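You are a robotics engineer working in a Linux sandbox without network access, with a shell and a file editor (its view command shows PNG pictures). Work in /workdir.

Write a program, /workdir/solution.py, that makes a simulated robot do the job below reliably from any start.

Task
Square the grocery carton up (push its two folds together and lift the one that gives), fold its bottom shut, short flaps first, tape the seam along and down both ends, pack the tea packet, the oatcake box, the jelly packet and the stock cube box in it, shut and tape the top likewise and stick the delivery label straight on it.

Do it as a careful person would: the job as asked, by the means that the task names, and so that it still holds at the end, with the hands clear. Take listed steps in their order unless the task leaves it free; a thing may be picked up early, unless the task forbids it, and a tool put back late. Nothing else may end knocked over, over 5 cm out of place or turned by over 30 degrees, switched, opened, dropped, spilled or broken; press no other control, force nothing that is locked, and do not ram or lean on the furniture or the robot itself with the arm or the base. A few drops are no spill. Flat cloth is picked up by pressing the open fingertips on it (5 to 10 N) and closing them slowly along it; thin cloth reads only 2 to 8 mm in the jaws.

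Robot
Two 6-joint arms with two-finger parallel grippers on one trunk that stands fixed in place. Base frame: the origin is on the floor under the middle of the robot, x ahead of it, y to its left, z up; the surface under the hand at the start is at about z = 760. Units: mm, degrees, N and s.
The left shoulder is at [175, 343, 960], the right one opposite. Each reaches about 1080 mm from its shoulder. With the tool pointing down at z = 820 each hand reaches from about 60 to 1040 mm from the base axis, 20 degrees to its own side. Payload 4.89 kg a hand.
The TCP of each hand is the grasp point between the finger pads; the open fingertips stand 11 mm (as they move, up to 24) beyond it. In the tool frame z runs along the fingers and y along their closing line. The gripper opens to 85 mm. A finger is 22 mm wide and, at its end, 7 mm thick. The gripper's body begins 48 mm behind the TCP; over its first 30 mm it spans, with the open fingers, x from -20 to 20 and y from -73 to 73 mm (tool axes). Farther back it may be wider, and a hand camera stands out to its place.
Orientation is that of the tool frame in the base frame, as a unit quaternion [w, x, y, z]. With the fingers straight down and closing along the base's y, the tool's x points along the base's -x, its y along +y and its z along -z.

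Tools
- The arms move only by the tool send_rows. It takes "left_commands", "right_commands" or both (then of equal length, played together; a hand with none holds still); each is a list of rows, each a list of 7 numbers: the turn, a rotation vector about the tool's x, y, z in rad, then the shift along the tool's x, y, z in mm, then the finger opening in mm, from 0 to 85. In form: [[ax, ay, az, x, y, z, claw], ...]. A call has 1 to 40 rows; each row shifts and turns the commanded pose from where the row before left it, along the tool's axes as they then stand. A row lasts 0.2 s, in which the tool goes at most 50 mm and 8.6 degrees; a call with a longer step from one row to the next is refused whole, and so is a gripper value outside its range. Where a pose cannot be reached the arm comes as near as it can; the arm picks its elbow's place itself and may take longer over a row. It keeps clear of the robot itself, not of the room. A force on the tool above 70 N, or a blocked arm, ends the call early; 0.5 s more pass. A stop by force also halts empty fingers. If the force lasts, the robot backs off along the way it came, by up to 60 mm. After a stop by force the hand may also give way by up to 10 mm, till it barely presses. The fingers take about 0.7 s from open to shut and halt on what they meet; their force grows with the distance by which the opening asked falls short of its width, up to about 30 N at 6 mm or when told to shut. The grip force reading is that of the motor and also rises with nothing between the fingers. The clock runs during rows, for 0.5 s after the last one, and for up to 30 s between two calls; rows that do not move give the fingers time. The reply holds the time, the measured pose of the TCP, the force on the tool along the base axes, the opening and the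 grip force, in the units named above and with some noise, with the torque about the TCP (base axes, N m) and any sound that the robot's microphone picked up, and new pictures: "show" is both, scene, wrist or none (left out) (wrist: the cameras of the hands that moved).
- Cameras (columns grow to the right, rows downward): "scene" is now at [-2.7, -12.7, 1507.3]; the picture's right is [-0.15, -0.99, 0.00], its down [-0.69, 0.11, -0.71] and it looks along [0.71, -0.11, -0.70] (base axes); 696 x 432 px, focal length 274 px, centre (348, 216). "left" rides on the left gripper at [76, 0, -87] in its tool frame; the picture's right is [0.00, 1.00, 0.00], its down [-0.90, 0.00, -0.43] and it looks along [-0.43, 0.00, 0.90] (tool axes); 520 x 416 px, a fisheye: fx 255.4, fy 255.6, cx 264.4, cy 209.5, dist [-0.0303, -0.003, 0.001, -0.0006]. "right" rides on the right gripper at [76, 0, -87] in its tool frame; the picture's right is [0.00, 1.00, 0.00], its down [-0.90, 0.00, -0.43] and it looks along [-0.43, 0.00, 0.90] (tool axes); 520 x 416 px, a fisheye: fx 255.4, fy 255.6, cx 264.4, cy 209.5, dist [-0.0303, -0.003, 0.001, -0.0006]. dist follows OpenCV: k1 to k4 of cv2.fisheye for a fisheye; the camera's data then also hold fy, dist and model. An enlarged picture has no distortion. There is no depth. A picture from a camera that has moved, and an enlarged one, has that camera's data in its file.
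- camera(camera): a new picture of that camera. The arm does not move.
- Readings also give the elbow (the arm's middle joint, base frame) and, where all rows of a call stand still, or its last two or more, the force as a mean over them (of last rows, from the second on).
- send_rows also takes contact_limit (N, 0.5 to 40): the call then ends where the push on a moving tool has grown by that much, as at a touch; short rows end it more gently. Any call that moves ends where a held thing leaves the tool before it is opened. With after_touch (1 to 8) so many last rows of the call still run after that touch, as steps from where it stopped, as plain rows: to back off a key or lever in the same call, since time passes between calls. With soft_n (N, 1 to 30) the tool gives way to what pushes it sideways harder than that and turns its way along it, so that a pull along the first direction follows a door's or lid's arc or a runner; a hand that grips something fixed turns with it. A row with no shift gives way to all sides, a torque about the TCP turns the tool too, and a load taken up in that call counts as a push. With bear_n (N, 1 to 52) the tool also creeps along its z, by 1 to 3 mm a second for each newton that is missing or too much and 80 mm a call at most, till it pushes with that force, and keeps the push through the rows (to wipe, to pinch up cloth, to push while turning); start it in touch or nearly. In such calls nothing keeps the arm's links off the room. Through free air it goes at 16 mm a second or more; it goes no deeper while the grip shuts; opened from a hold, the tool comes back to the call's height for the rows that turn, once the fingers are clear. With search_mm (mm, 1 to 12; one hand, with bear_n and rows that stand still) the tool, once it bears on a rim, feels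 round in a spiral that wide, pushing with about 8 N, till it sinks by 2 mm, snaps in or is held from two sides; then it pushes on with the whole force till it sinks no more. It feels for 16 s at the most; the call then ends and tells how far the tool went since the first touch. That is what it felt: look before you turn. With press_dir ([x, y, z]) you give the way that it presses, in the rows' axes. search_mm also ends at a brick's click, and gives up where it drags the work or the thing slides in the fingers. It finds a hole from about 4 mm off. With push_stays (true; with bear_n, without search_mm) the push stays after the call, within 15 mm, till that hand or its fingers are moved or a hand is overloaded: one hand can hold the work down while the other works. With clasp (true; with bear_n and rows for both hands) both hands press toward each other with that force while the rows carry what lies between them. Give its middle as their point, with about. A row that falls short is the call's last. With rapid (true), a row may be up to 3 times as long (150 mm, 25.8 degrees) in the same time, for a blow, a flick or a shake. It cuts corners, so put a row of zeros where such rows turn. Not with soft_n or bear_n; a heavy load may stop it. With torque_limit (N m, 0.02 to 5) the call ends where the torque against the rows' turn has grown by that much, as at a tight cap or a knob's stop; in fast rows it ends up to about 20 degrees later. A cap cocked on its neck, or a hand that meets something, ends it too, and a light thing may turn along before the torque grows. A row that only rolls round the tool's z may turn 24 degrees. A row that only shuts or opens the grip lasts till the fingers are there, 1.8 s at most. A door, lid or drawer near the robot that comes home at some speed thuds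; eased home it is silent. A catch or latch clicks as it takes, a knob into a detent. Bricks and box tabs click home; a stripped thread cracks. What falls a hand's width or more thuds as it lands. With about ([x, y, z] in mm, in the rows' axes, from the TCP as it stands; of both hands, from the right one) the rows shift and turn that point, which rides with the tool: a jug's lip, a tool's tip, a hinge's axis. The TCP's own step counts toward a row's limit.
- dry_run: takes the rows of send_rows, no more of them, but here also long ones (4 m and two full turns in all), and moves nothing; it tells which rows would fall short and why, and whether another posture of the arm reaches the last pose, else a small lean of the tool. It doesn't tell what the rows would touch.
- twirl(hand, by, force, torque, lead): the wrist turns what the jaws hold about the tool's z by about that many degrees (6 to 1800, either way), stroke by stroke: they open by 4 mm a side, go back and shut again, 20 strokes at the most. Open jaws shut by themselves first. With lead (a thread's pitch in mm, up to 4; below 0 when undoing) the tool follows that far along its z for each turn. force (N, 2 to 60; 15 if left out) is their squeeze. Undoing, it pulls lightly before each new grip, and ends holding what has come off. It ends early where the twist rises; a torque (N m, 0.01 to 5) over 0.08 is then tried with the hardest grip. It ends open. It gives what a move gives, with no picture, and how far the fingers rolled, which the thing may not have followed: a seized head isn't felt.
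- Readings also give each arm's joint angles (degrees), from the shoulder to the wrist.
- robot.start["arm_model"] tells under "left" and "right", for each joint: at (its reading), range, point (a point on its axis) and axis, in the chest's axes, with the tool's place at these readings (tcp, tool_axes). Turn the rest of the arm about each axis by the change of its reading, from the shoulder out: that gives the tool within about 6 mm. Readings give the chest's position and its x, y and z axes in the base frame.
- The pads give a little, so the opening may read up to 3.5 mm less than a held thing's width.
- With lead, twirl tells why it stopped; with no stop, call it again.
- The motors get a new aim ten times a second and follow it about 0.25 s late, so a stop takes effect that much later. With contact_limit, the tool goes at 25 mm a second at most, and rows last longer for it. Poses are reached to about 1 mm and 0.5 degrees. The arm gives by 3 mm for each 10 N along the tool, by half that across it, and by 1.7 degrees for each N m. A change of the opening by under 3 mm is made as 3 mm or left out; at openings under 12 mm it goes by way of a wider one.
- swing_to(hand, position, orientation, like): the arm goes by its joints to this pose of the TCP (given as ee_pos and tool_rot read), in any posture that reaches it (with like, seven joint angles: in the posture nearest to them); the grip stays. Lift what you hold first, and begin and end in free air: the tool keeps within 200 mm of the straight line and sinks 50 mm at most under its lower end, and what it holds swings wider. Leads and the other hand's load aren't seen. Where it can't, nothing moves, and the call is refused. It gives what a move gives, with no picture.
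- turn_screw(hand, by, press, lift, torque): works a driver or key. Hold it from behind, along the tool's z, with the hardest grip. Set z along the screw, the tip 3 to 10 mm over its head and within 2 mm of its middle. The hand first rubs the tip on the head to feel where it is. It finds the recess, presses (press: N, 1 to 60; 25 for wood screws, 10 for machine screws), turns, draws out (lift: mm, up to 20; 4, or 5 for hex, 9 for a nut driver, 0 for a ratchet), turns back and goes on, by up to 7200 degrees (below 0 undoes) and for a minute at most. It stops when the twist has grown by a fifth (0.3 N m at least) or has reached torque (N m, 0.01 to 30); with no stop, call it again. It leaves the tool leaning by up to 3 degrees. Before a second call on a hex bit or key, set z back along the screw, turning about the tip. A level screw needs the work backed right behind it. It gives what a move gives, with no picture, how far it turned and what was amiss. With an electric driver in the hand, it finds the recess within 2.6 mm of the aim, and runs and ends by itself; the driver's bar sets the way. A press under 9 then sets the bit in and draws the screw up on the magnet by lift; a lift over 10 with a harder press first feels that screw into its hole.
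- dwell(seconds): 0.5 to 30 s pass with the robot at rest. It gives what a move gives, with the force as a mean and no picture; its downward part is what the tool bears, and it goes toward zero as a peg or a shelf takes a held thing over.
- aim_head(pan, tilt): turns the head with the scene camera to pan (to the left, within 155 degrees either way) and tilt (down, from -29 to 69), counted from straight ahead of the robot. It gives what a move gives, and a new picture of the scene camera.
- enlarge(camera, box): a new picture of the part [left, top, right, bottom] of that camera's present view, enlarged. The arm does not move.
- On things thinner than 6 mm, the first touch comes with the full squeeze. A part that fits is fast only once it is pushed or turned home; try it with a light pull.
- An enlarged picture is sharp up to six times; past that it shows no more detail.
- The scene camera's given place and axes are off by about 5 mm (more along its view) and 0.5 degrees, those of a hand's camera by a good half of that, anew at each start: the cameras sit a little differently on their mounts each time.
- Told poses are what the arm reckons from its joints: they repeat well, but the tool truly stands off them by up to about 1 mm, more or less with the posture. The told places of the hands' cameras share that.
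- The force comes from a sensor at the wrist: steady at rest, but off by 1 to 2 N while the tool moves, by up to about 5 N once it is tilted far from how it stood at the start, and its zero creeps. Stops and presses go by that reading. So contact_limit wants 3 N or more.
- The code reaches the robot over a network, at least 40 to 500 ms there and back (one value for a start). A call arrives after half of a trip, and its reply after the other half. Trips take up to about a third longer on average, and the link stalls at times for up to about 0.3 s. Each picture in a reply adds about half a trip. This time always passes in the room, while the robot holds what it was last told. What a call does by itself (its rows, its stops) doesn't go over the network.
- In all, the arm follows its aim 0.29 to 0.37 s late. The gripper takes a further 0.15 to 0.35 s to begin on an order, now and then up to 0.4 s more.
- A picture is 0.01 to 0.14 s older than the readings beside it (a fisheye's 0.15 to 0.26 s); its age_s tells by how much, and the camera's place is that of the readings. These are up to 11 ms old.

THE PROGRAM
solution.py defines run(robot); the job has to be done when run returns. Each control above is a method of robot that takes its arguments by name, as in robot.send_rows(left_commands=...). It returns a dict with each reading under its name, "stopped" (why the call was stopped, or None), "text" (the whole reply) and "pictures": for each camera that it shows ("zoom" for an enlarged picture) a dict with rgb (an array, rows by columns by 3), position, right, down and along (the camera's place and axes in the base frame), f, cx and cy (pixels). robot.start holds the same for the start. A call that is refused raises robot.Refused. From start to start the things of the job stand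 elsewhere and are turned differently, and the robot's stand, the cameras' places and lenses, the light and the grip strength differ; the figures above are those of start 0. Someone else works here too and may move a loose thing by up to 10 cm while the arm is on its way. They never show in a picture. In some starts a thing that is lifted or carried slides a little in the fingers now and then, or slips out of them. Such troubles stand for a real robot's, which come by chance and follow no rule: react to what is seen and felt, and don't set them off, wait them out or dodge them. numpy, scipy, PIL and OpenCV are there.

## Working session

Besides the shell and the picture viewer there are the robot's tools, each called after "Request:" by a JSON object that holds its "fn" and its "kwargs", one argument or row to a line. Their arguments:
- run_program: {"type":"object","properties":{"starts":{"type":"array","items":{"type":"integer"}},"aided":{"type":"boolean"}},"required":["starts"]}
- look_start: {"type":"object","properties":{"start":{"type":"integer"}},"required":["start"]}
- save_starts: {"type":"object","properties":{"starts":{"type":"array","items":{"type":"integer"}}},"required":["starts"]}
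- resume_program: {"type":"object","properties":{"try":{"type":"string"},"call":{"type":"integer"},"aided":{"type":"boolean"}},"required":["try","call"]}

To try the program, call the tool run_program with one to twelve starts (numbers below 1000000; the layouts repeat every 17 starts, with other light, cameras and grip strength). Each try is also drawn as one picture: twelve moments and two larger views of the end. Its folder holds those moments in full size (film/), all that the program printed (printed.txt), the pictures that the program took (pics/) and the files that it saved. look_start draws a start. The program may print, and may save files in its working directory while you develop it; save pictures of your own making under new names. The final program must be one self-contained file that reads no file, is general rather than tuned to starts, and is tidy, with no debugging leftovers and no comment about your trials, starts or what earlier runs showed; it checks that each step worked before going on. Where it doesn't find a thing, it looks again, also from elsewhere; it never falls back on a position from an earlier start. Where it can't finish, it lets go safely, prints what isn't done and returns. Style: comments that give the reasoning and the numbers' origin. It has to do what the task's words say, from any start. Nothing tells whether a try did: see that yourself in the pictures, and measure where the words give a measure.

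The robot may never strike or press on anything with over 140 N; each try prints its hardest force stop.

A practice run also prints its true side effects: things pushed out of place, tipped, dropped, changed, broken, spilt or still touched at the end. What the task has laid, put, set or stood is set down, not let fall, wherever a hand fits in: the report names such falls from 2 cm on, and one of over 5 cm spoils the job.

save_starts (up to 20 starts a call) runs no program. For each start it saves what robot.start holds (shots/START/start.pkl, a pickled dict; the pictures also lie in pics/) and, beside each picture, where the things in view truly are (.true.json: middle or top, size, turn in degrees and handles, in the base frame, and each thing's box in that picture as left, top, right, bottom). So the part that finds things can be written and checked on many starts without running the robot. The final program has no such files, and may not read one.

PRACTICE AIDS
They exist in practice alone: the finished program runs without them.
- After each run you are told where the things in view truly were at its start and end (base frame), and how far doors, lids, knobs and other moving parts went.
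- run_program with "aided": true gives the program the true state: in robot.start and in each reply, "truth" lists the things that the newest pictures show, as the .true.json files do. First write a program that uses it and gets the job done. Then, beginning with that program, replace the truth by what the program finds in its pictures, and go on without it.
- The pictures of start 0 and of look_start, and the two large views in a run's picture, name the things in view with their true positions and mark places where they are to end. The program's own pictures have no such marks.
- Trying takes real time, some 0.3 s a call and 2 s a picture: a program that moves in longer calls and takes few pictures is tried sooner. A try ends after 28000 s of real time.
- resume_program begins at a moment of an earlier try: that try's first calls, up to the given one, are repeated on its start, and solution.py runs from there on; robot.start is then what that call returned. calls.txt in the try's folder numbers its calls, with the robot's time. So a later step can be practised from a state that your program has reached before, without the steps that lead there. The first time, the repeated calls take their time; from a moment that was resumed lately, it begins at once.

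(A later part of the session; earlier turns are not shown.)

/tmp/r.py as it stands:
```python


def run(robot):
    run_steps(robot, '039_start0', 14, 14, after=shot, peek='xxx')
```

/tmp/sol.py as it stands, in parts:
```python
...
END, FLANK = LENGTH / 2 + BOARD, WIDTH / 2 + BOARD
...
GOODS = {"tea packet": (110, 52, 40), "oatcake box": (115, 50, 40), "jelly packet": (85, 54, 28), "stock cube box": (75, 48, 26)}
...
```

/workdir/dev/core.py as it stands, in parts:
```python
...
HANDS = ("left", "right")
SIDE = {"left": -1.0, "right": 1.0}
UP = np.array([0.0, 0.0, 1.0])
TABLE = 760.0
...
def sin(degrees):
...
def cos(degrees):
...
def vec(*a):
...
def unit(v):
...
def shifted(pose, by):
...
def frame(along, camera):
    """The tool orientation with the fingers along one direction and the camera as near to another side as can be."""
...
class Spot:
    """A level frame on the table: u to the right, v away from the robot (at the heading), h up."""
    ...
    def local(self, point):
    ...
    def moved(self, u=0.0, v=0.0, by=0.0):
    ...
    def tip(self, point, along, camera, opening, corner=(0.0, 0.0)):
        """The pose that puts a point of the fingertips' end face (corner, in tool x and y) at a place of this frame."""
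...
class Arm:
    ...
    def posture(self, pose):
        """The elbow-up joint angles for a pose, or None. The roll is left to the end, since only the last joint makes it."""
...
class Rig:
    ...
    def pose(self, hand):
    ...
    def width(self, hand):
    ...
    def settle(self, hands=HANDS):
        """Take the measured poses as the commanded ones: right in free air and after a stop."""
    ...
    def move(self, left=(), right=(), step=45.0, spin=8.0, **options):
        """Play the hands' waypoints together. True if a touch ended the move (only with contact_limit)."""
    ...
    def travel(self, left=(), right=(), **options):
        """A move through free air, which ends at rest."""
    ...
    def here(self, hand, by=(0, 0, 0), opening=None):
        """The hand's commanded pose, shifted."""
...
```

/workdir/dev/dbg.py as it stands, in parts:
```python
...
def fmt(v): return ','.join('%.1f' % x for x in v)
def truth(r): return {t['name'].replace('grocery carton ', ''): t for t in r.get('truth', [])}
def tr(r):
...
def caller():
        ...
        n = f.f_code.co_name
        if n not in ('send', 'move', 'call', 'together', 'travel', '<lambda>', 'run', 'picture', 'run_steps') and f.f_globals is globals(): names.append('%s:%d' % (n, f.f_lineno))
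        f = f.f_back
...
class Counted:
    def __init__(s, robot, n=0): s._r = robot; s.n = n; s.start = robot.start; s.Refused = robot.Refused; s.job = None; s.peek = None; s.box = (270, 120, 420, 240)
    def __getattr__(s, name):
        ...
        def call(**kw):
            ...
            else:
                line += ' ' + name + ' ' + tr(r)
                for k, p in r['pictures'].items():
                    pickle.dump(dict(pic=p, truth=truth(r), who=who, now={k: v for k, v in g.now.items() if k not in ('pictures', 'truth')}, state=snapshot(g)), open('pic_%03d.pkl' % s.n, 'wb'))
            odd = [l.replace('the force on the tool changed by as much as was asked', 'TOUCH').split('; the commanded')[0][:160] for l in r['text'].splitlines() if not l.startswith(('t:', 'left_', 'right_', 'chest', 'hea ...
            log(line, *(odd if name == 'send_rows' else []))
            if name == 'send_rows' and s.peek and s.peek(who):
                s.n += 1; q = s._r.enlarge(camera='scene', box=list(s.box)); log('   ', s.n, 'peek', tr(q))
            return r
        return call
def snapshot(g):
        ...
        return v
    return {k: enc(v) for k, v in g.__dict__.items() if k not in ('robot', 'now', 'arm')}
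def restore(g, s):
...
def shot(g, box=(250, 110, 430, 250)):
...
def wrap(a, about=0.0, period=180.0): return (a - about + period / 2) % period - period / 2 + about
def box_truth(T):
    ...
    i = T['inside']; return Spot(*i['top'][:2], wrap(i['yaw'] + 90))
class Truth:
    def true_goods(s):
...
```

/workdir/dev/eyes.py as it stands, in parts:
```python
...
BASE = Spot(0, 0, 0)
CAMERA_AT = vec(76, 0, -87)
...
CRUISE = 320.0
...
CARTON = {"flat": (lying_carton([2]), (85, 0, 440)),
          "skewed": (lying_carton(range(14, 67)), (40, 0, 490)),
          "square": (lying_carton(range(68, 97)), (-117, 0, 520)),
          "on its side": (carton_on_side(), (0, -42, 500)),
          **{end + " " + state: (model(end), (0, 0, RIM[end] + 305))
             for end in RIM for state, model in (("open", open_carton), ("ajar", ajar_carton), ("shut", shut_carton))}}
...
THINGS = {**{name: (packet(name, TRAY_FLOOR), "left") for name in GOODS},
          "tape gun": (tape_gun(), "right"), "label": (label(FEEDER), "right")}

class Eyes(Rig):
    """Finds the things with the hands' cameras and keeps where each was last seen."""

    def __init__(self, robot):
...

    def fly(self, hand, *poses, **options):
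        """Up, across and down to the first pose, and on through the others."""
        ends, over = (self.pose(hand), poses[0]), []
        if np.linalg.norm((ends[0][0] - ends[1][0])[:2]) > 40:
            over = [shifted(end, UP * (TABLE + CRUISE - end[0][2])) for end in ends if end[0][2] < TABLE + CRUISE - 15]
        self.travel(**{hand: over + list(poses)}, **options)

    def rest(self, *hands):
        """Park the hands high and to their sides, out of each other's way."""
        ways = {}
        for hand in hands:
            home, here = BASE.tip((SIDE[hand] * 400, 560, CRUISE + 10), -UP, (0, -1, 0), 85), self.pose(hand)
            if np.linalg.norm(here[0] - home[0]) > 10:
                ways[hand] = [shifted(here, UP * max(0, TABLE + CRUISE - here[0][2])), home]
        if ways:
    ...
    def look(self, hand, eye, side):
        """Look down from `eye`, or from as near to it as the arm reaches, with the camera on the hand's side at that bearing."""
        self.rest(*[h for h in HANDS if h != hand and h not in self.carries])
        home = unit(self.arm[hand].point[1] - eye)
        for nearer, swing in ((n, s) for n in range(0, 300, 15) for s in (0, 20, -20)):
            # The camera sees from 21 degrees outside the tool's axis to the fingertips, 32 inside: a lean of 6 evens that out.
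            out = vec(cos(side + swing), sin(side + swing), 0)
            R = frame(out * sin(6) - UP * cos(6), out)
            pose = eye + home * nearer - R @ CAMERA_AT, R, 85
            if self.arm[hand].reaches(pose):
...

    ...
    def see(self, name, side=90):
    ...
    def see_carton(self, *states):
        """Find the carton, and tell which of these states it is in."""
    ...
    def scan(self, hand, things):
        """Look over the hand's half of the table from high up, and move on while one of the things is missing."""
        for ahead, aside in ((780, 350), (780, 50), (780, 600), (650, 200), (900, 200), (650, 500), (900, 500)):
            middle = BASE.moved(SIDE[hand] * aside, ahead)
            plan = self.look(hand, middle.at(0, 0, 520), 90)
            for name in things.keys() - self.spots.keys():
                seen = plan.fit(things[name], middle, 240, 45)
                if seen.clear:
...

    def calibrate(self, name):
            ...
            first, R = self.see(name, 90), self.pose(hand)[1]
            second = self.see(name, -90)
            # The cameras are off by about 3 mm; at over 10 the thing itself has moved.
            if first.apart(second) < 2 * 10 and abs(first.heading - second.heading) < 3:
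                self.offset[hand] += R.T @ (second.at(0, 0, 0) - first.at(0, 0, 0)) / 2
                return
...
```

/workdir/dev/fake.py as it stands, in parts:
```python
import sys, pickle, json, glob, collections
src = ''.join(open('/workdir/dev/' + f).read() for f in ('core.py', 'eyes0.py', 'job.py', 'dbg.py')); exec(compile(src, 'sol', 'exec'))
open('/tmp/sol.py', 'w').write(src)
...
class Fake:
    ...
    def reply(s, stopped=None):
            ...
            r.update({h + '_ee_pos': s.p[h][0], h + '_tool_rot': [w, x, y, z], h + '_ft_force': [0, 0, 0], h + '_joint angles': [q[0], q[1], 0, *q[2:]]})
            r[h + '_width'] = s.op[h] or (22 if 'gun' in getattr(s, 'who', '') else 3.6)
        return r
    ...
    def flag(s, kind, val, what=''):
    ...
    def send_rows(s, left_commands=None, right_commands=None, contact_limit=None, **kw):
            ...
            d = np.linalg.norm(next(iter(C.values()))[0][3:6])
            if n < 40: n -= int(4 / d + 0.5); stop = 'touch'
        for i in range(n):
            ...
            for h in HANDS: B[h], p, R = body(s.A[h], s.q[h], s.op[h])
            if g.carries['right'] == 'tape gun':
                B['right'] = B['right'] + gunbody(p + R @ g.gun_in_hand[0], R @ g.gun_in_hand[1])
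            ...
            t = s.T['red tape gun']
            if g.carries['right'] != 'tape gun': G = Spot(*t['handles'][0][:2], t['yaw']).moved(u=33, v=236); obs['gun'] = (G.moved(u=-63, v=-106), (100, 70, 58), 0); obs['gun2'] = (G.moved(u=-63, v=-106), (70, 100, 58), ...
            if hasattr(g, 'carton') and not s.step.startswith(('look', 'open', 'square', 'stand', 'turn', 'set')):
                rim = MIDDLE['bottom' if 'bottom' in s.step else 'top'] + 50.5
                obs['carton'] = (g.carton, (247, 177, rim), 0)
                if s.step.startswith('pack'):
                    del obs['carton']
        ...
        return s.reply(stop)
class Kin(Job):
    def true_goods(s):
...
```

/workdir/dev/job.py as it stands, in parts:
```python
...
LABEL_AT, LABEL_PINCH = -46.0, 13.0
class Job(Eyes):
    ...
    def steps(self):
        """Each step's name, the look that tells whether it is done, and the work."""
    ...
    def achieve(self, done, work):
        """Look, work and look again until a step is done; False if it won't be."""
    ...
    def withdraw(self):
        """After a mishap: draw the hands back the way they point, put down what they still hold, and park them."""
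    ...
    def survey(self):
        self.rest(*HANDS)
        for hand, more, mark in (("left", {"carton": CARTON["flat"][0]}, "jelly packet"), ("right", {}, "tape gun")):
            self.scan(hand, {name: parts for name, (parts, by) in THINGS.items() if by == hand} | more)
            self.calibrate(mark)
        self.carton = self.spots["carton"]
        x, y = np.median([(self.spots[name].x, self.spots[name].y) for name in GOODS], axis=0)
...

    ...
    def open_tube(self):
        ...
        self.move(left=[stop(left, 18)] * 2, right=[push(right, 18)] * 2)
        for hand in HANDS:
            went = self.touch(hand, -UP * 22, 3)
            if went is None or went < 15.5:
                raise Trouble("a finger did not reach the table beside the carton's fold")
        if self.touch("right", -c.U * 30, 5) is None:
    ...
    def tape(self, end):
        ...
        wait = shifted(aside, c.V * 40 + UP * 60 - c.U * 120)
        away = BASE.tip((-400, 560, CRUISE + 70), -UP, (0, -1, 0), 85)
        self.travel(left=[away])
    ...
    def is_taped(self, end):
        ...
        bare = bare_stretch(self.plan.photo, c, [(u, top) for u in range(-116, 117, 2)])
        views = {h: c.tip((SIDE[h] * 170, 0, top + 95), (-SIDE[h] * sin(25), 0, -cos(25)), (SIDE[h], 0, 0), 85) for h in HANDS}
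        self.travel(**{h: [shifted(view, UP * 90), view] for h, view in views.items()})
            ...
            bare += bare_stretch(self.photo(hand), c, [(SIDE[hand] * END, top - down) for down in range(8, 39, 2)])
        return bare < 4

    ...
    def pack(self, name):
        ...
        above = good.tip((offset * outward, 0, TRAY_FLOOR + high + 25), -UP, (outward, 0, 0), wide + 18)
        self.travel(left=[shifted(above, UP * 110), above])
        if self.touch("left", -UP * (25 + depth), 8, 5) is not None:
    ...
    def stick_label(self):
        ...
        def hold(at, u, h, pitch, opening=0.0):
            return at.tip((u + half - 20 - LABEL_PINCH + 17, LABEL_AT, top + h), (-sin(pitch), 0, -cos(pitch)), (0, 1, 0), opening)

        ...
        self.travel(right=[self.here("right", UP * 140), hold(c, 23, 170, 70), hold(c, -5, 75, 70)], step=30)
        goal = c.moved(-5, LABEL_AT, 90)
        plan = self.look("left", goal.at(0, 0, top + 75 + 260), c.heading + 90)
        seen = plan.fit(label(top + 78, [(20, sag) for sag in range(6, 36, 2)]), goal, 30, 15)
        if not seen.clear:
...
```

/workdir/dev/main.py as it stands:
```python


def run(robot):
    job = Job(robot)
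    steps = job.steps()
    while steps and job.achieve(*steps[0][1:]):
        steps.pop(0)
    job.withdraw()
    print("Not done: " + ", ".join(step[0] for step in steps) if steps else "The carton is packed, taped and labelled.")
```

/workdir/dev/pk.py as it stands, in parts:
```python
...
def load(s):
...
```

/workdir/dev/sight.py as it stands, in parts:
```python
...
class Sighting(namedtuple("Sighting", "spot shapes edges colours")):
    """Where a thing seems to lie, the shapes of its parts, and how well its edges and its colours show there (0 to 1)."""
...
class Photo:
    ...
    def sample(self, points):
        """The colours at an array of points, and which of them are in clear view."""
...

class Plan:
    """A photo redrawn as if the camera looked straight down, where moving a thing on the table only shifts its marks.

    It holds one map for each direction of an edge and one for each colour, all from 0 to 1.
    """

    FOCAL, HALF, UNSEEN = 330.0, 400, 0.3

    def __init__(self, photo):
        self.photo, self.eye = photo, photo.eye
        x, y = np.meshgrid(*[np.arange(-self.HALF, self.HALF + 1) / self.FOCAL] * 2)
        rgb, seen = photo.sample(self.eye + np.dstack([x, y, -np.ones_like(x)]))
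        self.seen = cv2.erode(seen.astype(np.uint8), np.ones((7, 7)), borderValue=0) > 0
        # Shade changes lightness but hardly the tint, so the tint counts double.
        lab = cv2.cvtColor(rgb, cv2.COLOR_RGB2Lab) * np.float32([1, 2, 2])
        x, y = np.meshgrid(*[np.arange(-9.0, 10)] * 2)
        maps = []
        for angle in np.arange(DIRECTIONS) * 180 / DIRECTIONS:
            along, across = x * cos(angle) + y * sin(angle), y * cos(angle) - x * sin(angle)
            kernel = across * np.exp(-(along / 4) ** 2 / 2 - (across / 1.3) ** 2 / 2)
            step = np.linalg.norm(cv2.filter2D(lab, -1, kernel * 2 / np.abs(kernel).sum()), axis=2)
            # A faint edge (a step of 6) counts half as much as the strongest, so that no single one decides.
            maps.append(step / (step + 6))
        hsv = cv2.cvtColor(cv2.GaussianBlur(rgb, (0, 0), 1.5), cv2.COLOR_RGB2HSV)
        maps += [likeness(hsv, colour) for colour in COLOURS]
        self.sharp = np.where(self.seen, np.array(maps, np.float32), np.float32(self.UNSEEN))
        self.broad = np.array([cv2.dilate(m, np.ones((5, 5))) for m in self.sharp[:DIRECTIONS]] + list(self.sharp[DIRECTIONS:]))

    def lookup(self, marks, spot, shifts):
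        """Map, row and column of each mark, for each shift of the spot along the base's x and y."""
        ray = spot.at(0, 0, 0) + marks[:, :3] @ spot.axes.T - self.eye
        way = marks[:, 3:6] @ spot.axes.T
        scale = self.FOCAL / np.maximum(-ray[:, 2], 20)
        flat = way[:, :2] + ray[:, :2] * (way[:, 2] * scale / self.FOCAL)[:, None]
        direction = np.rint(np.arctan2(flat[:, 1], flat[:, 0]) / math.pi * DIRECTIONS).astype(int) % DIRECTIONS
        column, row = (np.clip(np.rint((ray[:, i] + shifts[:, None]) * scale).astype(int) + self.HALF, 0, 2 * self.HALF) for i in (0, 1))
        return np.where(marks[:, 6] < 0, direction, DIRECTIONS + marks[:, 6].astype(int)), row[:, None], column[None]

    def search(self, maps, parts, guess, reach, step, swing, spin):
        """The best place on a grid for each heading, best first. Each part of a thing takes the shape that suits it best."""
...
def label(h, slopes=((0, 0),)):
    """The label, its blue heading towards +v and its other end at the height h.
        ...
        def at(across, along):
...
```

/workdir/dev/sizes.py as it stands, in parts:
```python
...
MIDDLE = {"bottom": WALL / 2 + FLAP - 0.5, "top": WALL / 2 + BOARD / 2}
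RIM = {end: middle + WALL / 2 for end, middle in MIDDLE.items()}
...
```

```bash
cd /workdir/dev; python3 - <<'E'
s=open('job.py').read()
s=s.replace("u + half - 20 - LABEL_PINCH + 17","u + half - LABEL_PINCH - 2").replace("goal = c.moved(-5, LABEL_AT, 90)","goal = c.moved(-8, LABEL_AT, 90)").replace("top + 75 + 260), c.heading + 90)","top + 75 + 260), c.heading)").replace("label(top + 78,","label(top + 79,")
open('job.py','w').write(s)
s=open('dbg.py').read()
a=s.index("class Truth:")
s=s[:a]+'''def tube_truth(T):
    i = T['inside']; return Spot(*i['top'][:2], wrap(i['yaw'] + 90)).moved(v=44.3), (T['left wall']['now'] if 'left wall' in T else 180 - T['back wall']['now'])
def true_spot(T, name, state):
    if name == 'carton': return tube_truth(T)[0] if state in ('flat', 'skewed', 'square') else box_truth(T)
    if name == 'tape gun': t = T['red tape gun']; return Spot(*t['handles'][0][:2], t['yaw']).moved(u=-1, v=6)
    t = T['delivery label' if name == 'label' else name]; return Spot(*t['centre'][:2], t['yaw'] + 90)
_fit = Plan.fit
def fit_logged(s, parts, guess, reach, swing):
    t0 = time.time(); r = _fit(s, parts, guess, reach, swing)
    name = [k for k, v in {**CARTON, **THINGS}.items() if v[0] is parts] or [sys._getframe(1).f_code.co_name]
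    log('    fit', name[0], r.spot, [x if isinstance(x, tuple) else float(x) for x in r.shapes], 'q %.2f %.2f' % r[2:], '%.1fs' % (time.time() - t0)); return r
Plan.fit = fit_logged
_bare = bare_stretch
def bare_stretch(photo, carton, track):
    rgb, _ = photo.sample(np.array([[carton.at(u, v * s, h) for v in (8, 12, 16, 36, 40, 44) for s in (-1, 1)] for u, h in track]))
    tape, board = (part.sum(1)[:, 2] / part.sum(1)[:, 0] for part in np.split(rgb, 2, axis=1))
    n = _bare(photo, carton, track); log('    bare', n, ' '.join('%.0f' % (100 * x) for x in (tape / board)[::3])); return n
def print(*a): log('PRINT', *a)
class Dev(Job):
    def find(s, name, *a):
        state, seen = super().find(name, *a)
        try: t = true_spot(truth(s.robot.last), name, state); log('   SEEN', name, state, 'err', fmt(t.local(seen.spot.at(0, 0, 0))[:2]), '%.1f' % wrap(seen.spot.heading - t.heading))
        except KeyError: log('   SEEN', name, state)
        return state, seen
    def calibrate(s, name):
        super().calibrate(name); log('   OFFSET', s.offset)
    def measure_gun(s):
        hub = super().measure_gun(); o, t = s.gun_in_hand; T = truth(s.robot.last); p, R = s.pose('right')
        log('   GUN turn %.1f grip' % math.degrees(math.atan2(t[2, 0], t[0, 0])), -t.T @ o, 'err', s.hub_error, 'true handle', 'red tape gun' in T and t.T @ (R.T @ (np.array(T['red tape gun']['handles'][0]) - p) - o)); return hub
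def run_steps(robot, source=None, first=0, last=99, cls=None, peek=None):
    c = Counted(robot); c.peek = peek and (lambda who: re.search(peek, who))
    if source:
        s = pickle.load(open('/workdir/runs/%s/ck_%d.pkl' % (source, first), 'rb'))
        c.start = {**s['start'], **robot.start}; c.n = s['n']
    g = (cls or Dev)(c); c.job = g
    if source: restore(g, s['state'])
    for i, (name, done, work) in enumerate(g.steps()):
        if i < first: continue
        pickle.dump(dict(n=c.n, state=snapshot(g), start={k: c.start[k] for k in ('arm_model', 'chest position')}), open('ck_%d.pkl' % i, 'wb'))
        log('==== STEP', i, name, 'from call', c.n, 'real %.0f' % (time.time() % 100000))
        if i > last: return g
        try:
            if not g.achieve(done, work): log('GAVE UP', name); return g
        except Exception as e:
            import traceback; log(traceback.format_exc(limit=-4)); shot(g); return g
    g.withdraw(); log('ALL DONE', 'real %.0f' % (time.time() % 100000))
    return g
def mid(robot, source, step, n):
    c = Counted(robot); s = pickle.load(open('/workdir/runs/%s/ck_%d.pkl' % (source, step), 'rb'))
    c.start = {**s['start'], **robot.start}; c.n = n
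    g = Dev(c); c.job = g; restore(g, s['state']); g.settle(); g.opening = {h: g.width(h) for h in HANDS}
    return g
'''
s=s.replace("if k not in ('robot', 'now', 'arm')}","if k not in ('robot', 'now', 'arm', 'plan')}")
s=s.replace("if n not in ('send', 'move', 'call', 'together', 'travel', '<lambda>', 'run', 'picture', 'run_steps')","if n not in ('send', 'move', 'call', 'together', 'travel', '<lambda>', 'run', 'photo', 'run_steps', 'fly', 'achieve', 'look', 'find')")
s=s.replace("s.box = (270, 120, 420, 240)","s.box = (270, 120, 420, 240); s.known = {}")
s=s.replace("""                line += ' ' + name + ' ' + tr(r)
""","""                line += ' ' + name + ' ' + tr(r)
                for k, t in truth(r).items():
                    if 'size' in t and 'centre' in t:
                        v = np.array([*t['centre'], t['yaw'], t.get('tilt', 0)])
                        if k in s.known and np.abs(v - s.known[k]).max() > 3: line += '\\n    MOVED %s %s -> %s' % (k, fmt(s.known[k]), fmt(v))
                        s.known[k] = v
""")
open('dbg.py','w').write(s)

s=open('fake.py').read()
s=s.replace("('core.py', 'eyes0.py', 'job.py', 'dbg.py')","('core.py', 'sizes.py', 'sight.py', 'eyes.py', 'job.py', 'dbg.py')")
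s=s.replace("g.carries['right'] == 'tape gun'","g.carries.get('right') == 'tape gun'").replace("g.carries['right'] != 'tape gun'","g.carries.get('right') != 'tape gun'")
s=s.replace("s.op[h] or (22 if 'gun' in getattr(s, 'who', '') else 3.6)","s.op[h] + 3 * ('pack' in getattr(s, 'who', '')) or (22 if 'gun' in getattr(s, 'who', '') else 3.6)")
s=s.replace("""if hasattr(g, 'carton') and not s.step.startswith(('look', 'open', 'square', 'stand', 'turn', 'set')):
                rim = MIDDLE['bottom' if 'bottom' in s.step else 'top'] + 50.5""","""if g.state.startswith(('top', 'bottom')) and not re.search('clasp|roll|slide|stand|tip_', s.who):
                rim = RIM[g.state.split()[0]]""").replace("if s.step.startswith('pack'):","if s.step.startswith('pack') or g.state.endswith('open') and 'fold' not in s.who and 'press' not in s.who:")
s=s.replace("if n < 40: n -= int(4 / d + 0.5); stop = 'touch'","if n < 40 and 'label' not in s.who: n -= int((8 if 'clasp' in s.who or 'pack' in s.who else 4) / d + 0.5); stop = 'touch'")
a=s.index("class Kin")
s=s[:a]+'''class Plan:
    def __init__(s, photo): s.photo = photo
    def fit(s, parts, guess, *a): return Sighting(guess, [0], 1, 1)
def bare_stretch(*a): return 0
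def log(*a): pass
import builtins; print = builtins.print
class Kin(Job):
    def photo(s, hand): pass
    def scan(s, hand, things):
        for ahead, aside in ((780, 350), (780, 50), (780, 600)): s.look(hand, BASE.at(SIDE[hand] * aside, ahead, 520), 90)
        T = {k.replace('grocery carton ', ''): v for k, v in s.robot.T.items()}
        for n in things: s.spots[n] = true_spot(T, n, 'flat'); s.spots[n].heading = wrap(s.spots[n].heading)
    def find(s, name, hand, looks, state, guess, side):
        eye = guess.at(*looks[state][1]); s.look(hand, eye, side); p, R = s.pose(hand); d = np.linalg.norm(p + R @ CAMERA_AT - eye)
        if d > 5: s.robot.flag('look short ' + state, -d)
        return state, Sighting(guess, [dict(flat=2, skewed=35, square=82).get(state, 0)], 1, 1)
    def bear(s, hand, d, n, most=0):
        k = 0.0 if most == 8 else 20.0 if n > 20 else 7.0
        s.move(**{hand: [s.here(hand, d * k)]}); return k
    def measure_gun(s): return vec(0, 0, TABLE + GUN_HEIGHT + HUB[2])
    def is_packed(s, name): s.see_carton('top open'); return name in s.packed
    def pack(s, name): super().pack(name); s.packed.append(name)
    def is_labelled(s): s.see_carton('top shut'); return hasattr(s, 'lab')
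    def stick_label(s): super().stick_label(); s.lab = 1
if __name__ == '__main__':
    allbad = collections.OrderedDict()
    for n in [int(a) for a in sys.argv[1:] if a.isdigit()]:
        r = Fake(n); g = Kin(r); r.job = g
        for name, done, work in g.steps():
            r.step = name
            if not g.achieve(done, work): print(n, 'GAVE UP', name, r.who); break
        g.withdraw()
        print(n, 'calls', r.calls, 'rows', r.rows, 'work', g.work)
        for k, v in r.bad.items():
            k = (k[1], k[2]); e = allbad.setdefault(k, [v[0], v[1], set()]); e[2].add(n)
            if v[0] < e[0]: e[:2] = v
    for k, e in allbad.items(): print('%-42s %-18s %6.0f %s %s' % (*k, e[0], e[1], sorted(e[2])))
'''
open('fake.py','w').write(s)
E
cat > res.sh <<'E'
#!/bin/bash
# usage: res.sh RUN first [last] [peek regex] -> builds solution.py for resuming, prints the call number
cd /workdir/dev; src=$(basename $(ls -d ../runs/$1*)); printf "\n\ndef run(robot):\n    run_steps(robot, '%s', %s, %s, peek='%s')\n" $src $2 ${3:-99} "$4" > /tmp/r.py
./mk.sh core.py sizes.py sight.py eyes.py job.py dbg.py /tmp/r.py; echo $src; grep "STEP $2 " ../runs/$src/log.txt
E
cat > all.sh <<'E'
#!/bin/bash
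# usage: all.sh [last step]  -> dev build from the start
cd /workdir/dev; printf "\n\ndef run(robot):\n    run_steps(robot, last=%s)\n" ${1:-99} > /tmp/r.py
./mk.sh core.py sizes.py sight.py eyes.py job.py dbg.py /tmp/r.py
E
chmod +x all.sh; time python3 fake.py 0 7 10 2>&1 | tail -70
```

```text
0 calls 378 rows 4624 work (693.5, -37.4, 28.0 deg)
Trouble: a place is out of the left arm's reach
Trouble: a place is out of the left arm's reach
Trouble: a place is out of the left arm's reach
Trouble: a place is out of the left arm's reach
7 GAVE UP find the things rest:652<withdraw:795
7 calls 27 rows 246 work None
10 calls 378 rows 4634 work (690.5, -8.6, 28.0 deg)
scan:103<survey:822                        left elbow             26  [0, 7, 10]
touch:274<open_tube:851                    right gun2              7 knuckle [0]
touch:274<open_tube:854                    right gun2              7 knuckle [0]
open_tube:868<<module>:124                 left goods             11 cam [0, 10]
open_tube:874<<module>:124                 left goods             11 cam [0, 10]
see_carton:701<<module>:124                look short skewed     -15  [0]
grip:269<take_gun:1109                     right handle           11 knuckle [0, 10]
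take_gun:1117<tape:1123                    right table             8 roll [0, 10]
touch:274<put_back:814                     right table            -2 roll [0, 10]
see:695<pack:1196                          left elbow             14  [0, 10]
tape:1166<<module>:124                     arms                   20 knuckle-handle [10]
real	0m12.779s
user	0m12.827s
sys	0m0.060s
```

```bash
cd /workdir/dev; cat > /tmp/d.py <<'E'
import sys; sys.argv=sys.argv[:1]
exec(open('/workdir/dev/fake.py').read().split("if __name__")[0])
r = Fake(7); g = Kin(r); r.job = g; r.step='x'
import traceback
try: g.survey()
except Trouble: traceback.print_exc(); print(g.pose('left'), r.q)
A=g.arm['left']; print(A.range, A.point)
for x,y,h in ((877,247,330),(947,247,330),(959,317,330),(780,350,520),(780,50,520),(720,-35,492),(745,-35,492)):
  for side in (90,-90,0,28):
    out=vec(cos(side),sin(side),0); R=frame(out*sin(6)-UP*cos(6),out); print(x,y,h,side,A.posture((vec(x,y,760+h)-R@CAMERA_AT,R)))
E
python3 /tmp/d.py
```

```text
(array([ 780. ,  533.5, 1185.5]), array([[-0. ,  1. , -0. ],
       [ 1. ,  0. ,  0.1],
       [ 0.1,  0. , -1. ]])) {'left': array([ -17.6,   33.9,   39.8,   75.5,   95.7, -107.7]), 'right': array([-13.2,  -1. ,  97.2,  96.2,  90. , -13.2])}
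[[-170.  170.]
 [ -95.  112.]
 [   2.  164.]
 [ -66.  273.]
 [-170.  170.]
 [-175.  175.]] [[  60.   419.9  959.8]
 [  43.2  282.9  959.8]
 [  91.8  409.  1383.5]
 [ 478.2  361.7 1337.6]
 [ 462.8  235.6 1337.6]
 [ 562.   223.4 1237.5]]
877 247 330 90 [  9.   57.8  24.6  81.5  95.9 -81. ]
877 247 330 -90 [-3.7 48.4 42.3 90.3 84.  86.3]
877 247 330 0 [   3.1   36.    65.5  107.5   90.3 -177. ]
877 247 330 28 [   6.3   39.2   59.9  104.    93.4 -145.9]
947 247 330 90 None
947 247 330 -90 None
947 247 330 0 [   2.8   47.2   46.1   99.3   90.3 -177.2]
947 247 330 28 [   5.8   51.3   38.4   94.7   93.3 -146.4]
959 317 330 90 None
959 317 330 -90 None
959 317 330 0 [ -2.2  47.2  46.2  99.3  89.8 177.8]
959 317 330 28 [   0.8   50.6   39.8   95.6   92.9 -151.3]
780 350 520 90 [  2.2  36.7  34.5  71.   96.  -87.8]
780 350 520 -90 [-12.5  33.1  40.2  72.   84.1  77.5]
780 350 520 0 [ -5.9  17.8  64.7  88.5  89.4 174.1]
780 350 520 28 [  -1.9   20.3   61.1   86.8   92.6 -154. ]
780 50 520 90 None
780 50 520 -90 [ 11.1  46.3  17.9  65.4  84.1 101.2]
780 50 520 0 [  19.9   34.3   40.2   80.1   92.  -160.2]
780 50 520 28 [  22.7   42.    26.4   72.2   94.6 -129.4]
720 -35 492 90 None
720 -35 492 -90 [ 18.6  38.1  37.1  77.1  84.3 108.7]
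720 -35 492 0 [  28.1   32.8   46.6   84.7   92.8 -152.1]
720 -35 492 28 [  30.6   40.4   33.4   76.9   95.1 -121.5]
745 -35 492 90 None
745 -35 492 -90 [ 18.   43.6  27.5  72.9  84.3 108.1]
745 -35 492 0 [  27.2   36.7   40.3   82.3   92.7 -153. ]
745 -35 492 28 [  29.7   45.6   24.3   73.    95.1 -122.5]Traceback (most recent call last):
  File "/tmp/d.py", line 5, in <module>
    try: g.survey()
         ~~~~~~~~^^
  File "sol", line 823, in survey
  File "sol", line 722, in calibrate
  File "sol", line 695, in see
  File "<string>", line 107, in find
  File "sol", line 669, in look
  File "sol", line 642, in fly
  File "sol", line 257, in travel
  File "sol", line 246, in route
Trouble: a place is out of the left arm's reach
```

```bash
cd /workdir/dev; python3 - <<'E'
s=open('eyes.py').read()
a=s.index("    def fly"); b=s.index("    def photo")
s=s[:a]+'''    def fly(self, hand, *poses, **options):
        """Up, across and down to the first pose, and on through the others."""
        ends, over = (self.pose(hand), poses[0]), []
        if np.linalg.norm((ends[0][0] - ends[1][0])[:2]) > 40:
            over = [aloft(end) for end in ends if end[0][2] < TABLE + CRUISE - 15]
        self.travel(**{hand: over + list(poses)}, **options)

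    def rest(self, *hands):
        """Park the hands high and to their sides, out of each other's way."""
        ways = {h: [aloft(self.pose(h)), home(h)] for h in hands if np.linalg.norm(self.pose(h)[0] - home(h)[0]) > 10}
        if ways:
            self.travel(**ways)

'''+s[b:]
s=s.replace('''

class Eyes''','''

def home(hand):
    return BASE.tip((SIDE[hand] * 400, 560, CRUISE + 10), -UP, (0, -1, 0), 85)


def aloft(pose):
    """A pose raised to the cruising height, where the arms reach only about 760 mm ahead."""
    x, y, z = pose[0]
    return (vec(min(x, 760), y, max(z, TABLE + CRUISE)), *pose[1:])


class Eyes''')
s=s.replace('''        home = unit(self.arm[hand].point[1] - eye)
        for nearer, swing in ((n, s) for n in range(0, 300, 15) for s in (0, 20, -20)):
''','''        inward = unit(self.arm[hand].point[1] - eye)
        shortcuts = [(nearer, swing) for nearer in range(0, 300, 15) for swing in range(-60, 61, 15)]
        for nearer, swing in sorted(shortcuts, key=lambda s: s[0] + abs(s[1])):
''').replace("eye + home * nearer","eye + inward * nearer")
s=s.replace("((780, 350), (780, 50), (780, 600), (650, 200), (900, 200), (650, 500), (900, 500))","((780, 300), (780, 550), (780, 50), (650, 300), (900, 300))").replace("middle.at(0, 0, 520), 90)","middle.at(0, 0, 520), -SIDE[hand] * 25)").replace("middle, 240, 45)","middle, 300, 45)")
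s=s.replace('''            second = self.see(name, -90)
''','''            second = self.see(name, -90)
            rolled = (R - self.pose(hand)[1])[:2, :2]
''').replace("self.offset[hand] += R.T @ (second.at(0, 0, 0) - first.at(0, 0, 0)) / 2","self.offset[hand][:2] += np.linalg.solve(rolled, (second.x - first.x, second.y - first.y))")
open('eyes.py','w').write(s)
s=open('job.py').read()
s=s.replace('''        for hand, more, mark in (("left", {"carton": CARTON["flat"][0]}, "jelly packet"), ("right", {}, "tape gun")):
            self.scan(hand, {name: parts for name, (parts, by) in THINGS.items() if by == hand} | more)
            self.calibrate(mark)
''','''        self.scan("left", {"carton": CARTON["flat"][0], **{name: THINGS[name][0] for name in GOODS}})
        self.calibrate(min(GOODS, key=lambda name: self.spots[name].x))
        self.scan("right", {name: THINGS[name][0] for name in ("tape gun", "label")})
        self.calibrate("tape gun")
''')
s=s.replace("away = BASE.tip((-400, 560, CRUISE + 70), -UP, (0, -1, 0), 85)",'away = shifted(home("left"), UP * 60)')
open('job.py','w').write(s)
s=open('fake.py').read()
s=s.replace("((780, 350), (780, 50), (780, 600)): s.look(hand, BASE.at(SIDE[hand] * aside, ahead, 520), 90)","((780, 300), (780, 550), (780, 50), (650, 300), (900, 300)): s.look(hand, BASE.at(SIDE[hand] * aside, ahead, 520), -SIDE[hand] * 25)")
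open('fake.py','w').write(s)
E
time python3 fake.py 0 1 2 3 4 5 6 7 8 9 10 11 12 13 14 15 16 2>&1 | tail -70
```

```text
0 calls 385 rows 4776 work (693.5, -37.4, 28.0 deg)
1 calls 378 rows 4661 work (697.5, -8.8, 28.0 deg)
2 calls 378 rows 4672 work (690.5, -8.6, 28.0 deg)
3 calls 378 rows 4661 work (690.5, -8.6, 28.0 deg)
4 calls 378 rows 4681 work (701.5, -39.4, 28.0 deg)
5 calls 385 rows 4771 work (700.5, -9.4, 28.0 deg)
6 calls 378 rows 4661 work (704.5, -9.4, 28.0 deg)
Trouble: a place is out of the right arm's reach
Trouble: a place is out of the right arm's reach
Trouble: a place is out of the right arm's reach
Trouble: a place is out of the right arm's reach
7 GAVE UP tape the bottom rest:658<withdraw:803
7 calls 173 rows 2243 work (748.0, -37.0, 28.0 deg)
Trouble: a place is out of the right arm's reach
Trouble: a place is out of the right arm's reach
Trouble: a place is out of the right arm's reach
Trouble: a place is out of the right arm's reach
8 GAVE UP tape the bottom rest:658<withdraw:803
8 calls 173 rows 2228 work (748.0, -37.0, 28.0 deg)
Trouble: a place is out of the right arm's reach
Trouble: a place is out of the right arm's reach
Trouble: a place is out of the right arm's reach
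Trouble: a place is out of the right arm's reach
9 GAVE UP tape the bottom rest:658<withdraw:803
9 calls 173 rows 2242 work (748.0, -39.6, 28.0 deg)
10 calls 385 rows 4778 work (690.5, -8.6, 28.0 deg)
11 calls 378 rows 4668 work (690.5, -37.0, 28.0 deg)
12 calls 378 rows 4655 work (690.5, -37.0, 28.0 deg)
13 calls 378 rows 4675 work (705.5, -9.4, 28.0 deg)
14 calls 378 rows 4660 work (690.5, -8.6, 28.0 deg)
15 calls 378 rows 4660 work (690.5, -8.6, 28.0 deg)
16 calls 378 rows 4660 work (690.5, -8.6, 28.0 deg)
scan:103<survey:829                        left elbow             27  [0, 1, 2, 3, 4, 5, 6, 7, 8, 9, 10, 11, 12, 13, 14, 15, 16]
scan:103<survey:831                        right elbow            27  [0, 1, 2, 3, 4, 5, 6, 7, 8, 9, 10, 11, 12, 13, 14, 15, 16]
touch:274<open_tube:860                    right gun2              3 knuckle [0, 1, 3, 5, 6, 8, 11, 12, 14, 15, 16]
touch:274<open_tube:863                    right gun2              3 knuckle [0, 1, 3, 5, 6, 8, 11, 12, 14, 15, 16]
open_tube:877<<module>:124                 left goods             11 cam [0, 1, 3, 5, 6, 8, 10, 11, 12, 14, 15, 16]
open_tube:883<<module>:124                 left goods             11 cam [0, 1, 2, 3, 4, 5, 6, 8, 10, 11, 12, 14, 15, 16]
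see_carton:708<<module>:124                left elbow             25  [0, 8, 11, 12]
rest:658<overbend:899                      left elbow             25  [0, 8, 11, 12]
grip:269<take_gun:1118                     right handle           11 knuckle [0, 1, 2, 3, 4, 5, 6, 7, 8, 9, 10, 11, 12, 13, 14, 15, 16]
take_gun:1126<tape:1132                    right table             8 roll [0, 1, 2, 3, 4, 5, 6, 7, 8, 9, 10, 11, 12, 13, 14, 15, 16]
touch:274<put_back:822                     right table            -2 roll [0, 1, 2, 3, 4, 5, 6, 7, 8, 9, 10, 11, 12, 13, 14, 15, 16]
open_tube:858<<module>:124                 right gun               5 knuckle [1, 3, 6, 8, 12, 14, 15, 16]
open_tube:858<<module>:124                 right gun2              7 knuckle [1, 3, 6, 8, 11, 12, 14, 15, 16]
touch:274<open_tube:860                    right gun               1 knuckle [1, 3, 6, 8, 11, 12, 14, 15, 16]
touch:274<open_tube:863                    right gun               1 knuckle [1, 3, 6, 8, 11, 12, 14, 15, 16]
tape:1175<<module>:124                     arms                   14 knuckle-handle [1, 2, 3, 5, 6, 10, 13, 14, 15, 16]
is_taped:1185<<module>:124                 right elbow            21  [1, 4, 5, 6, 13]
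see_carton:708<<module>:124                look short skewed     -60  [4, 7, 8, 9, 12]
see_carton:708<<module>:124                look short flat       -15  [7, 8, 9]
see_carton:708<<module>:124                look short square     -15  [7, 9]
fold_flaps:1055<<module>:124               right elbow            24  [7, 8, 9]
rest:658<open_tube:847                     left elbow             26  [8]
rest:658<stand_bottom_up:944               left elbow             26  [8]
take_gun:1116<tape:1132                    right feeder            7 knuckle [11, 14, 15, 16]
touch:274<put_back:822                     right feeder           12 knuckle [11]
grip:269<put_back:824                      right feeder            5 knuckle [11, 14, 15, 16]
see:702<pack:1205                          left elbow             26  [11, 12]
real	1m27.446s
user	1m27.521s
sys	0m0.056s
```

```bash
cd /workdir/dev; python3 - <<'E'
s=open('job.py').read()
a=s.index("        views = {h: c.tip((SIDE[h] * 170"); b=s.index("        return bare < 4")
s=s[:a]+'''        for hand in HANDS:
            photo = self.look(hand, c.at(SIDE[hand] * 250, 0, top + 160), c.heading).photo
            bare += bare_stretch(photo, c, [(SIDE[hand] * END, top - down) for down in range(8, 39, 2)])
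'''+s[b:]
open('job.py','w').write(s)
E
python3 fake.py 0 7 10 2>&1 | tail -40; ./all.sh 4
```

```text
0 calls 389 rows 4874 work (693.5, -37.4, 28.0 deg)
Trouble: a place is out of the left arm's reach
Trouble: a place is out of the left arm's reach
Trouble: a place is out of the left arm's reach
Trouble: a place is out of the left arm's reach
7 GAVE UP pack the stock cube box see_carton:708<is_packed:114
7 calls 254 rows 3388 work (748.0, -37.0, 28.0 deg)
10 calls 389 rows 4876 work (690.5, -8.6, 28.0 deg)
scan:103<survey:829                        left elbow             27  [0, 7, 10]
scan:103<survey:831                        right elbow            27  [0, 7, 10]
touch:274<open_tube:860                    right gun2              7 knuckle [0]
touch:274<open_tube:863                    right gun2              7 knuckle [0]
open_tube:877<<module>:124                 left goods             11 cam [0, 10]
open_tube:883<<module>:124                 left goods             11 cam [0, 10]
see_carton:708<<module>:124                left elbow             27  [0]
rest:658<overbend:899                      left elbow             27  [0]
grip:269<take_gun:1118                     right handle           11 knuckle [0, 7, 10]
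take_gun:1126<tape:1132                    right table             8 roll [0, 7, 10]
touch:274<put_back:822                     right table            -2 roll [0, 7, 10]
see_carton:708<<module>:124                look short flat       -15  [7]
see_carton:708<<module>:124                look short skewed     -60  [7]
see_carton:708<<module>:124                look short square     -15  [7]
fold_flaps:1055<<module>:124               right elbow            24  [7]
see_carton:708<is_packed:114               left elbow             18  [7]
withdraw:802<<module>:124                  left elbow             17  [7]
tape:1175<<module>:124                     arms                   20 knuckle-handle [10]
```

```bash
cd /workdir/dev; sed -i 's/self.travel(left=\[shifted(above, UP \* 110), above\])/self.travel(left=[shifted(above, UP * 30 - BASE.V * 25), above])/' job.py; python3 fake.py 7 8 9 2>&1 | tail -40; ./all.sh 4
```

```text
7 calls 382 rows 4804 work (748.0, -37.0, 28.0 deg)
8 calls 382 rows 4789 work (748.0, -37.0, 28.0 deg)
9 calls 382 rows 4802 work (748.0, -39.6, 28.0 deg)
scan:103<survey:829                        left elbow             27  [7, 8, 9]
scan:103<survey:831                        right elbow            27  [7, 8, 9]
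see_carton:708<<module>:124                look short flat       -15  [7, 8, 9]
see_carton:708<<module>:124                look short skewed     -60  [7, 8, 9]
see_carton:708<<module>:124                look short square     -15  [7, 9]
fold_flaps:1055<<module>:124               right elbow            24  [7, 8, 9]
grip:269<take_gun:1118                     right handle           12 knuckle [7, 8, 9]
take_gun:1126<tape:1132                    right table             8 roll [7, 8, 9]
touch:274<put_back:822                     right table            -2 roll [7, 8, 9]
see_carton:708<is_packed:114               left elbow             17  [7, 8, 9]
pack:1208<pack:115                         left elbow             13  [7, 8, 9]
touch:274<pack:1209                        left elbow             14  [7, 8, 9]
grip:269<pack:1211                         left elbow             18  [7, 8, 9]
pack:1215<pack:115                         left elbow             16  [7, 8, 9]
see_carton:708<<module>:124                left elbow             25  [8]
rest:658<open_tube:847                     left elbow             26  [8]
open_tube:858<<module>:124                 right gun               6 knuckle [8]
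open_tube:858<<module>:124                 right gun2              9 knuckle [8]
touch:274<open_tube:860                    right gun               2 knuckle [8]
touch:274<open_tube:860                    right gun2              4 knuckle [8]
touch:274<open_tube:863                    right gun               2 knuckle [8]
touch:274<open_tube:863                    right gun2              5 knuckle [8]
open_tube:877<<module>:124                 left goods             11 cam [8]
open_tube:883<<module>:124                 left goods             11 cam [8]
rest:658<overbend:899                      left elbow             25  [8]
rest:658<stand_bottom_up:944               left elbow             26  [8]
```

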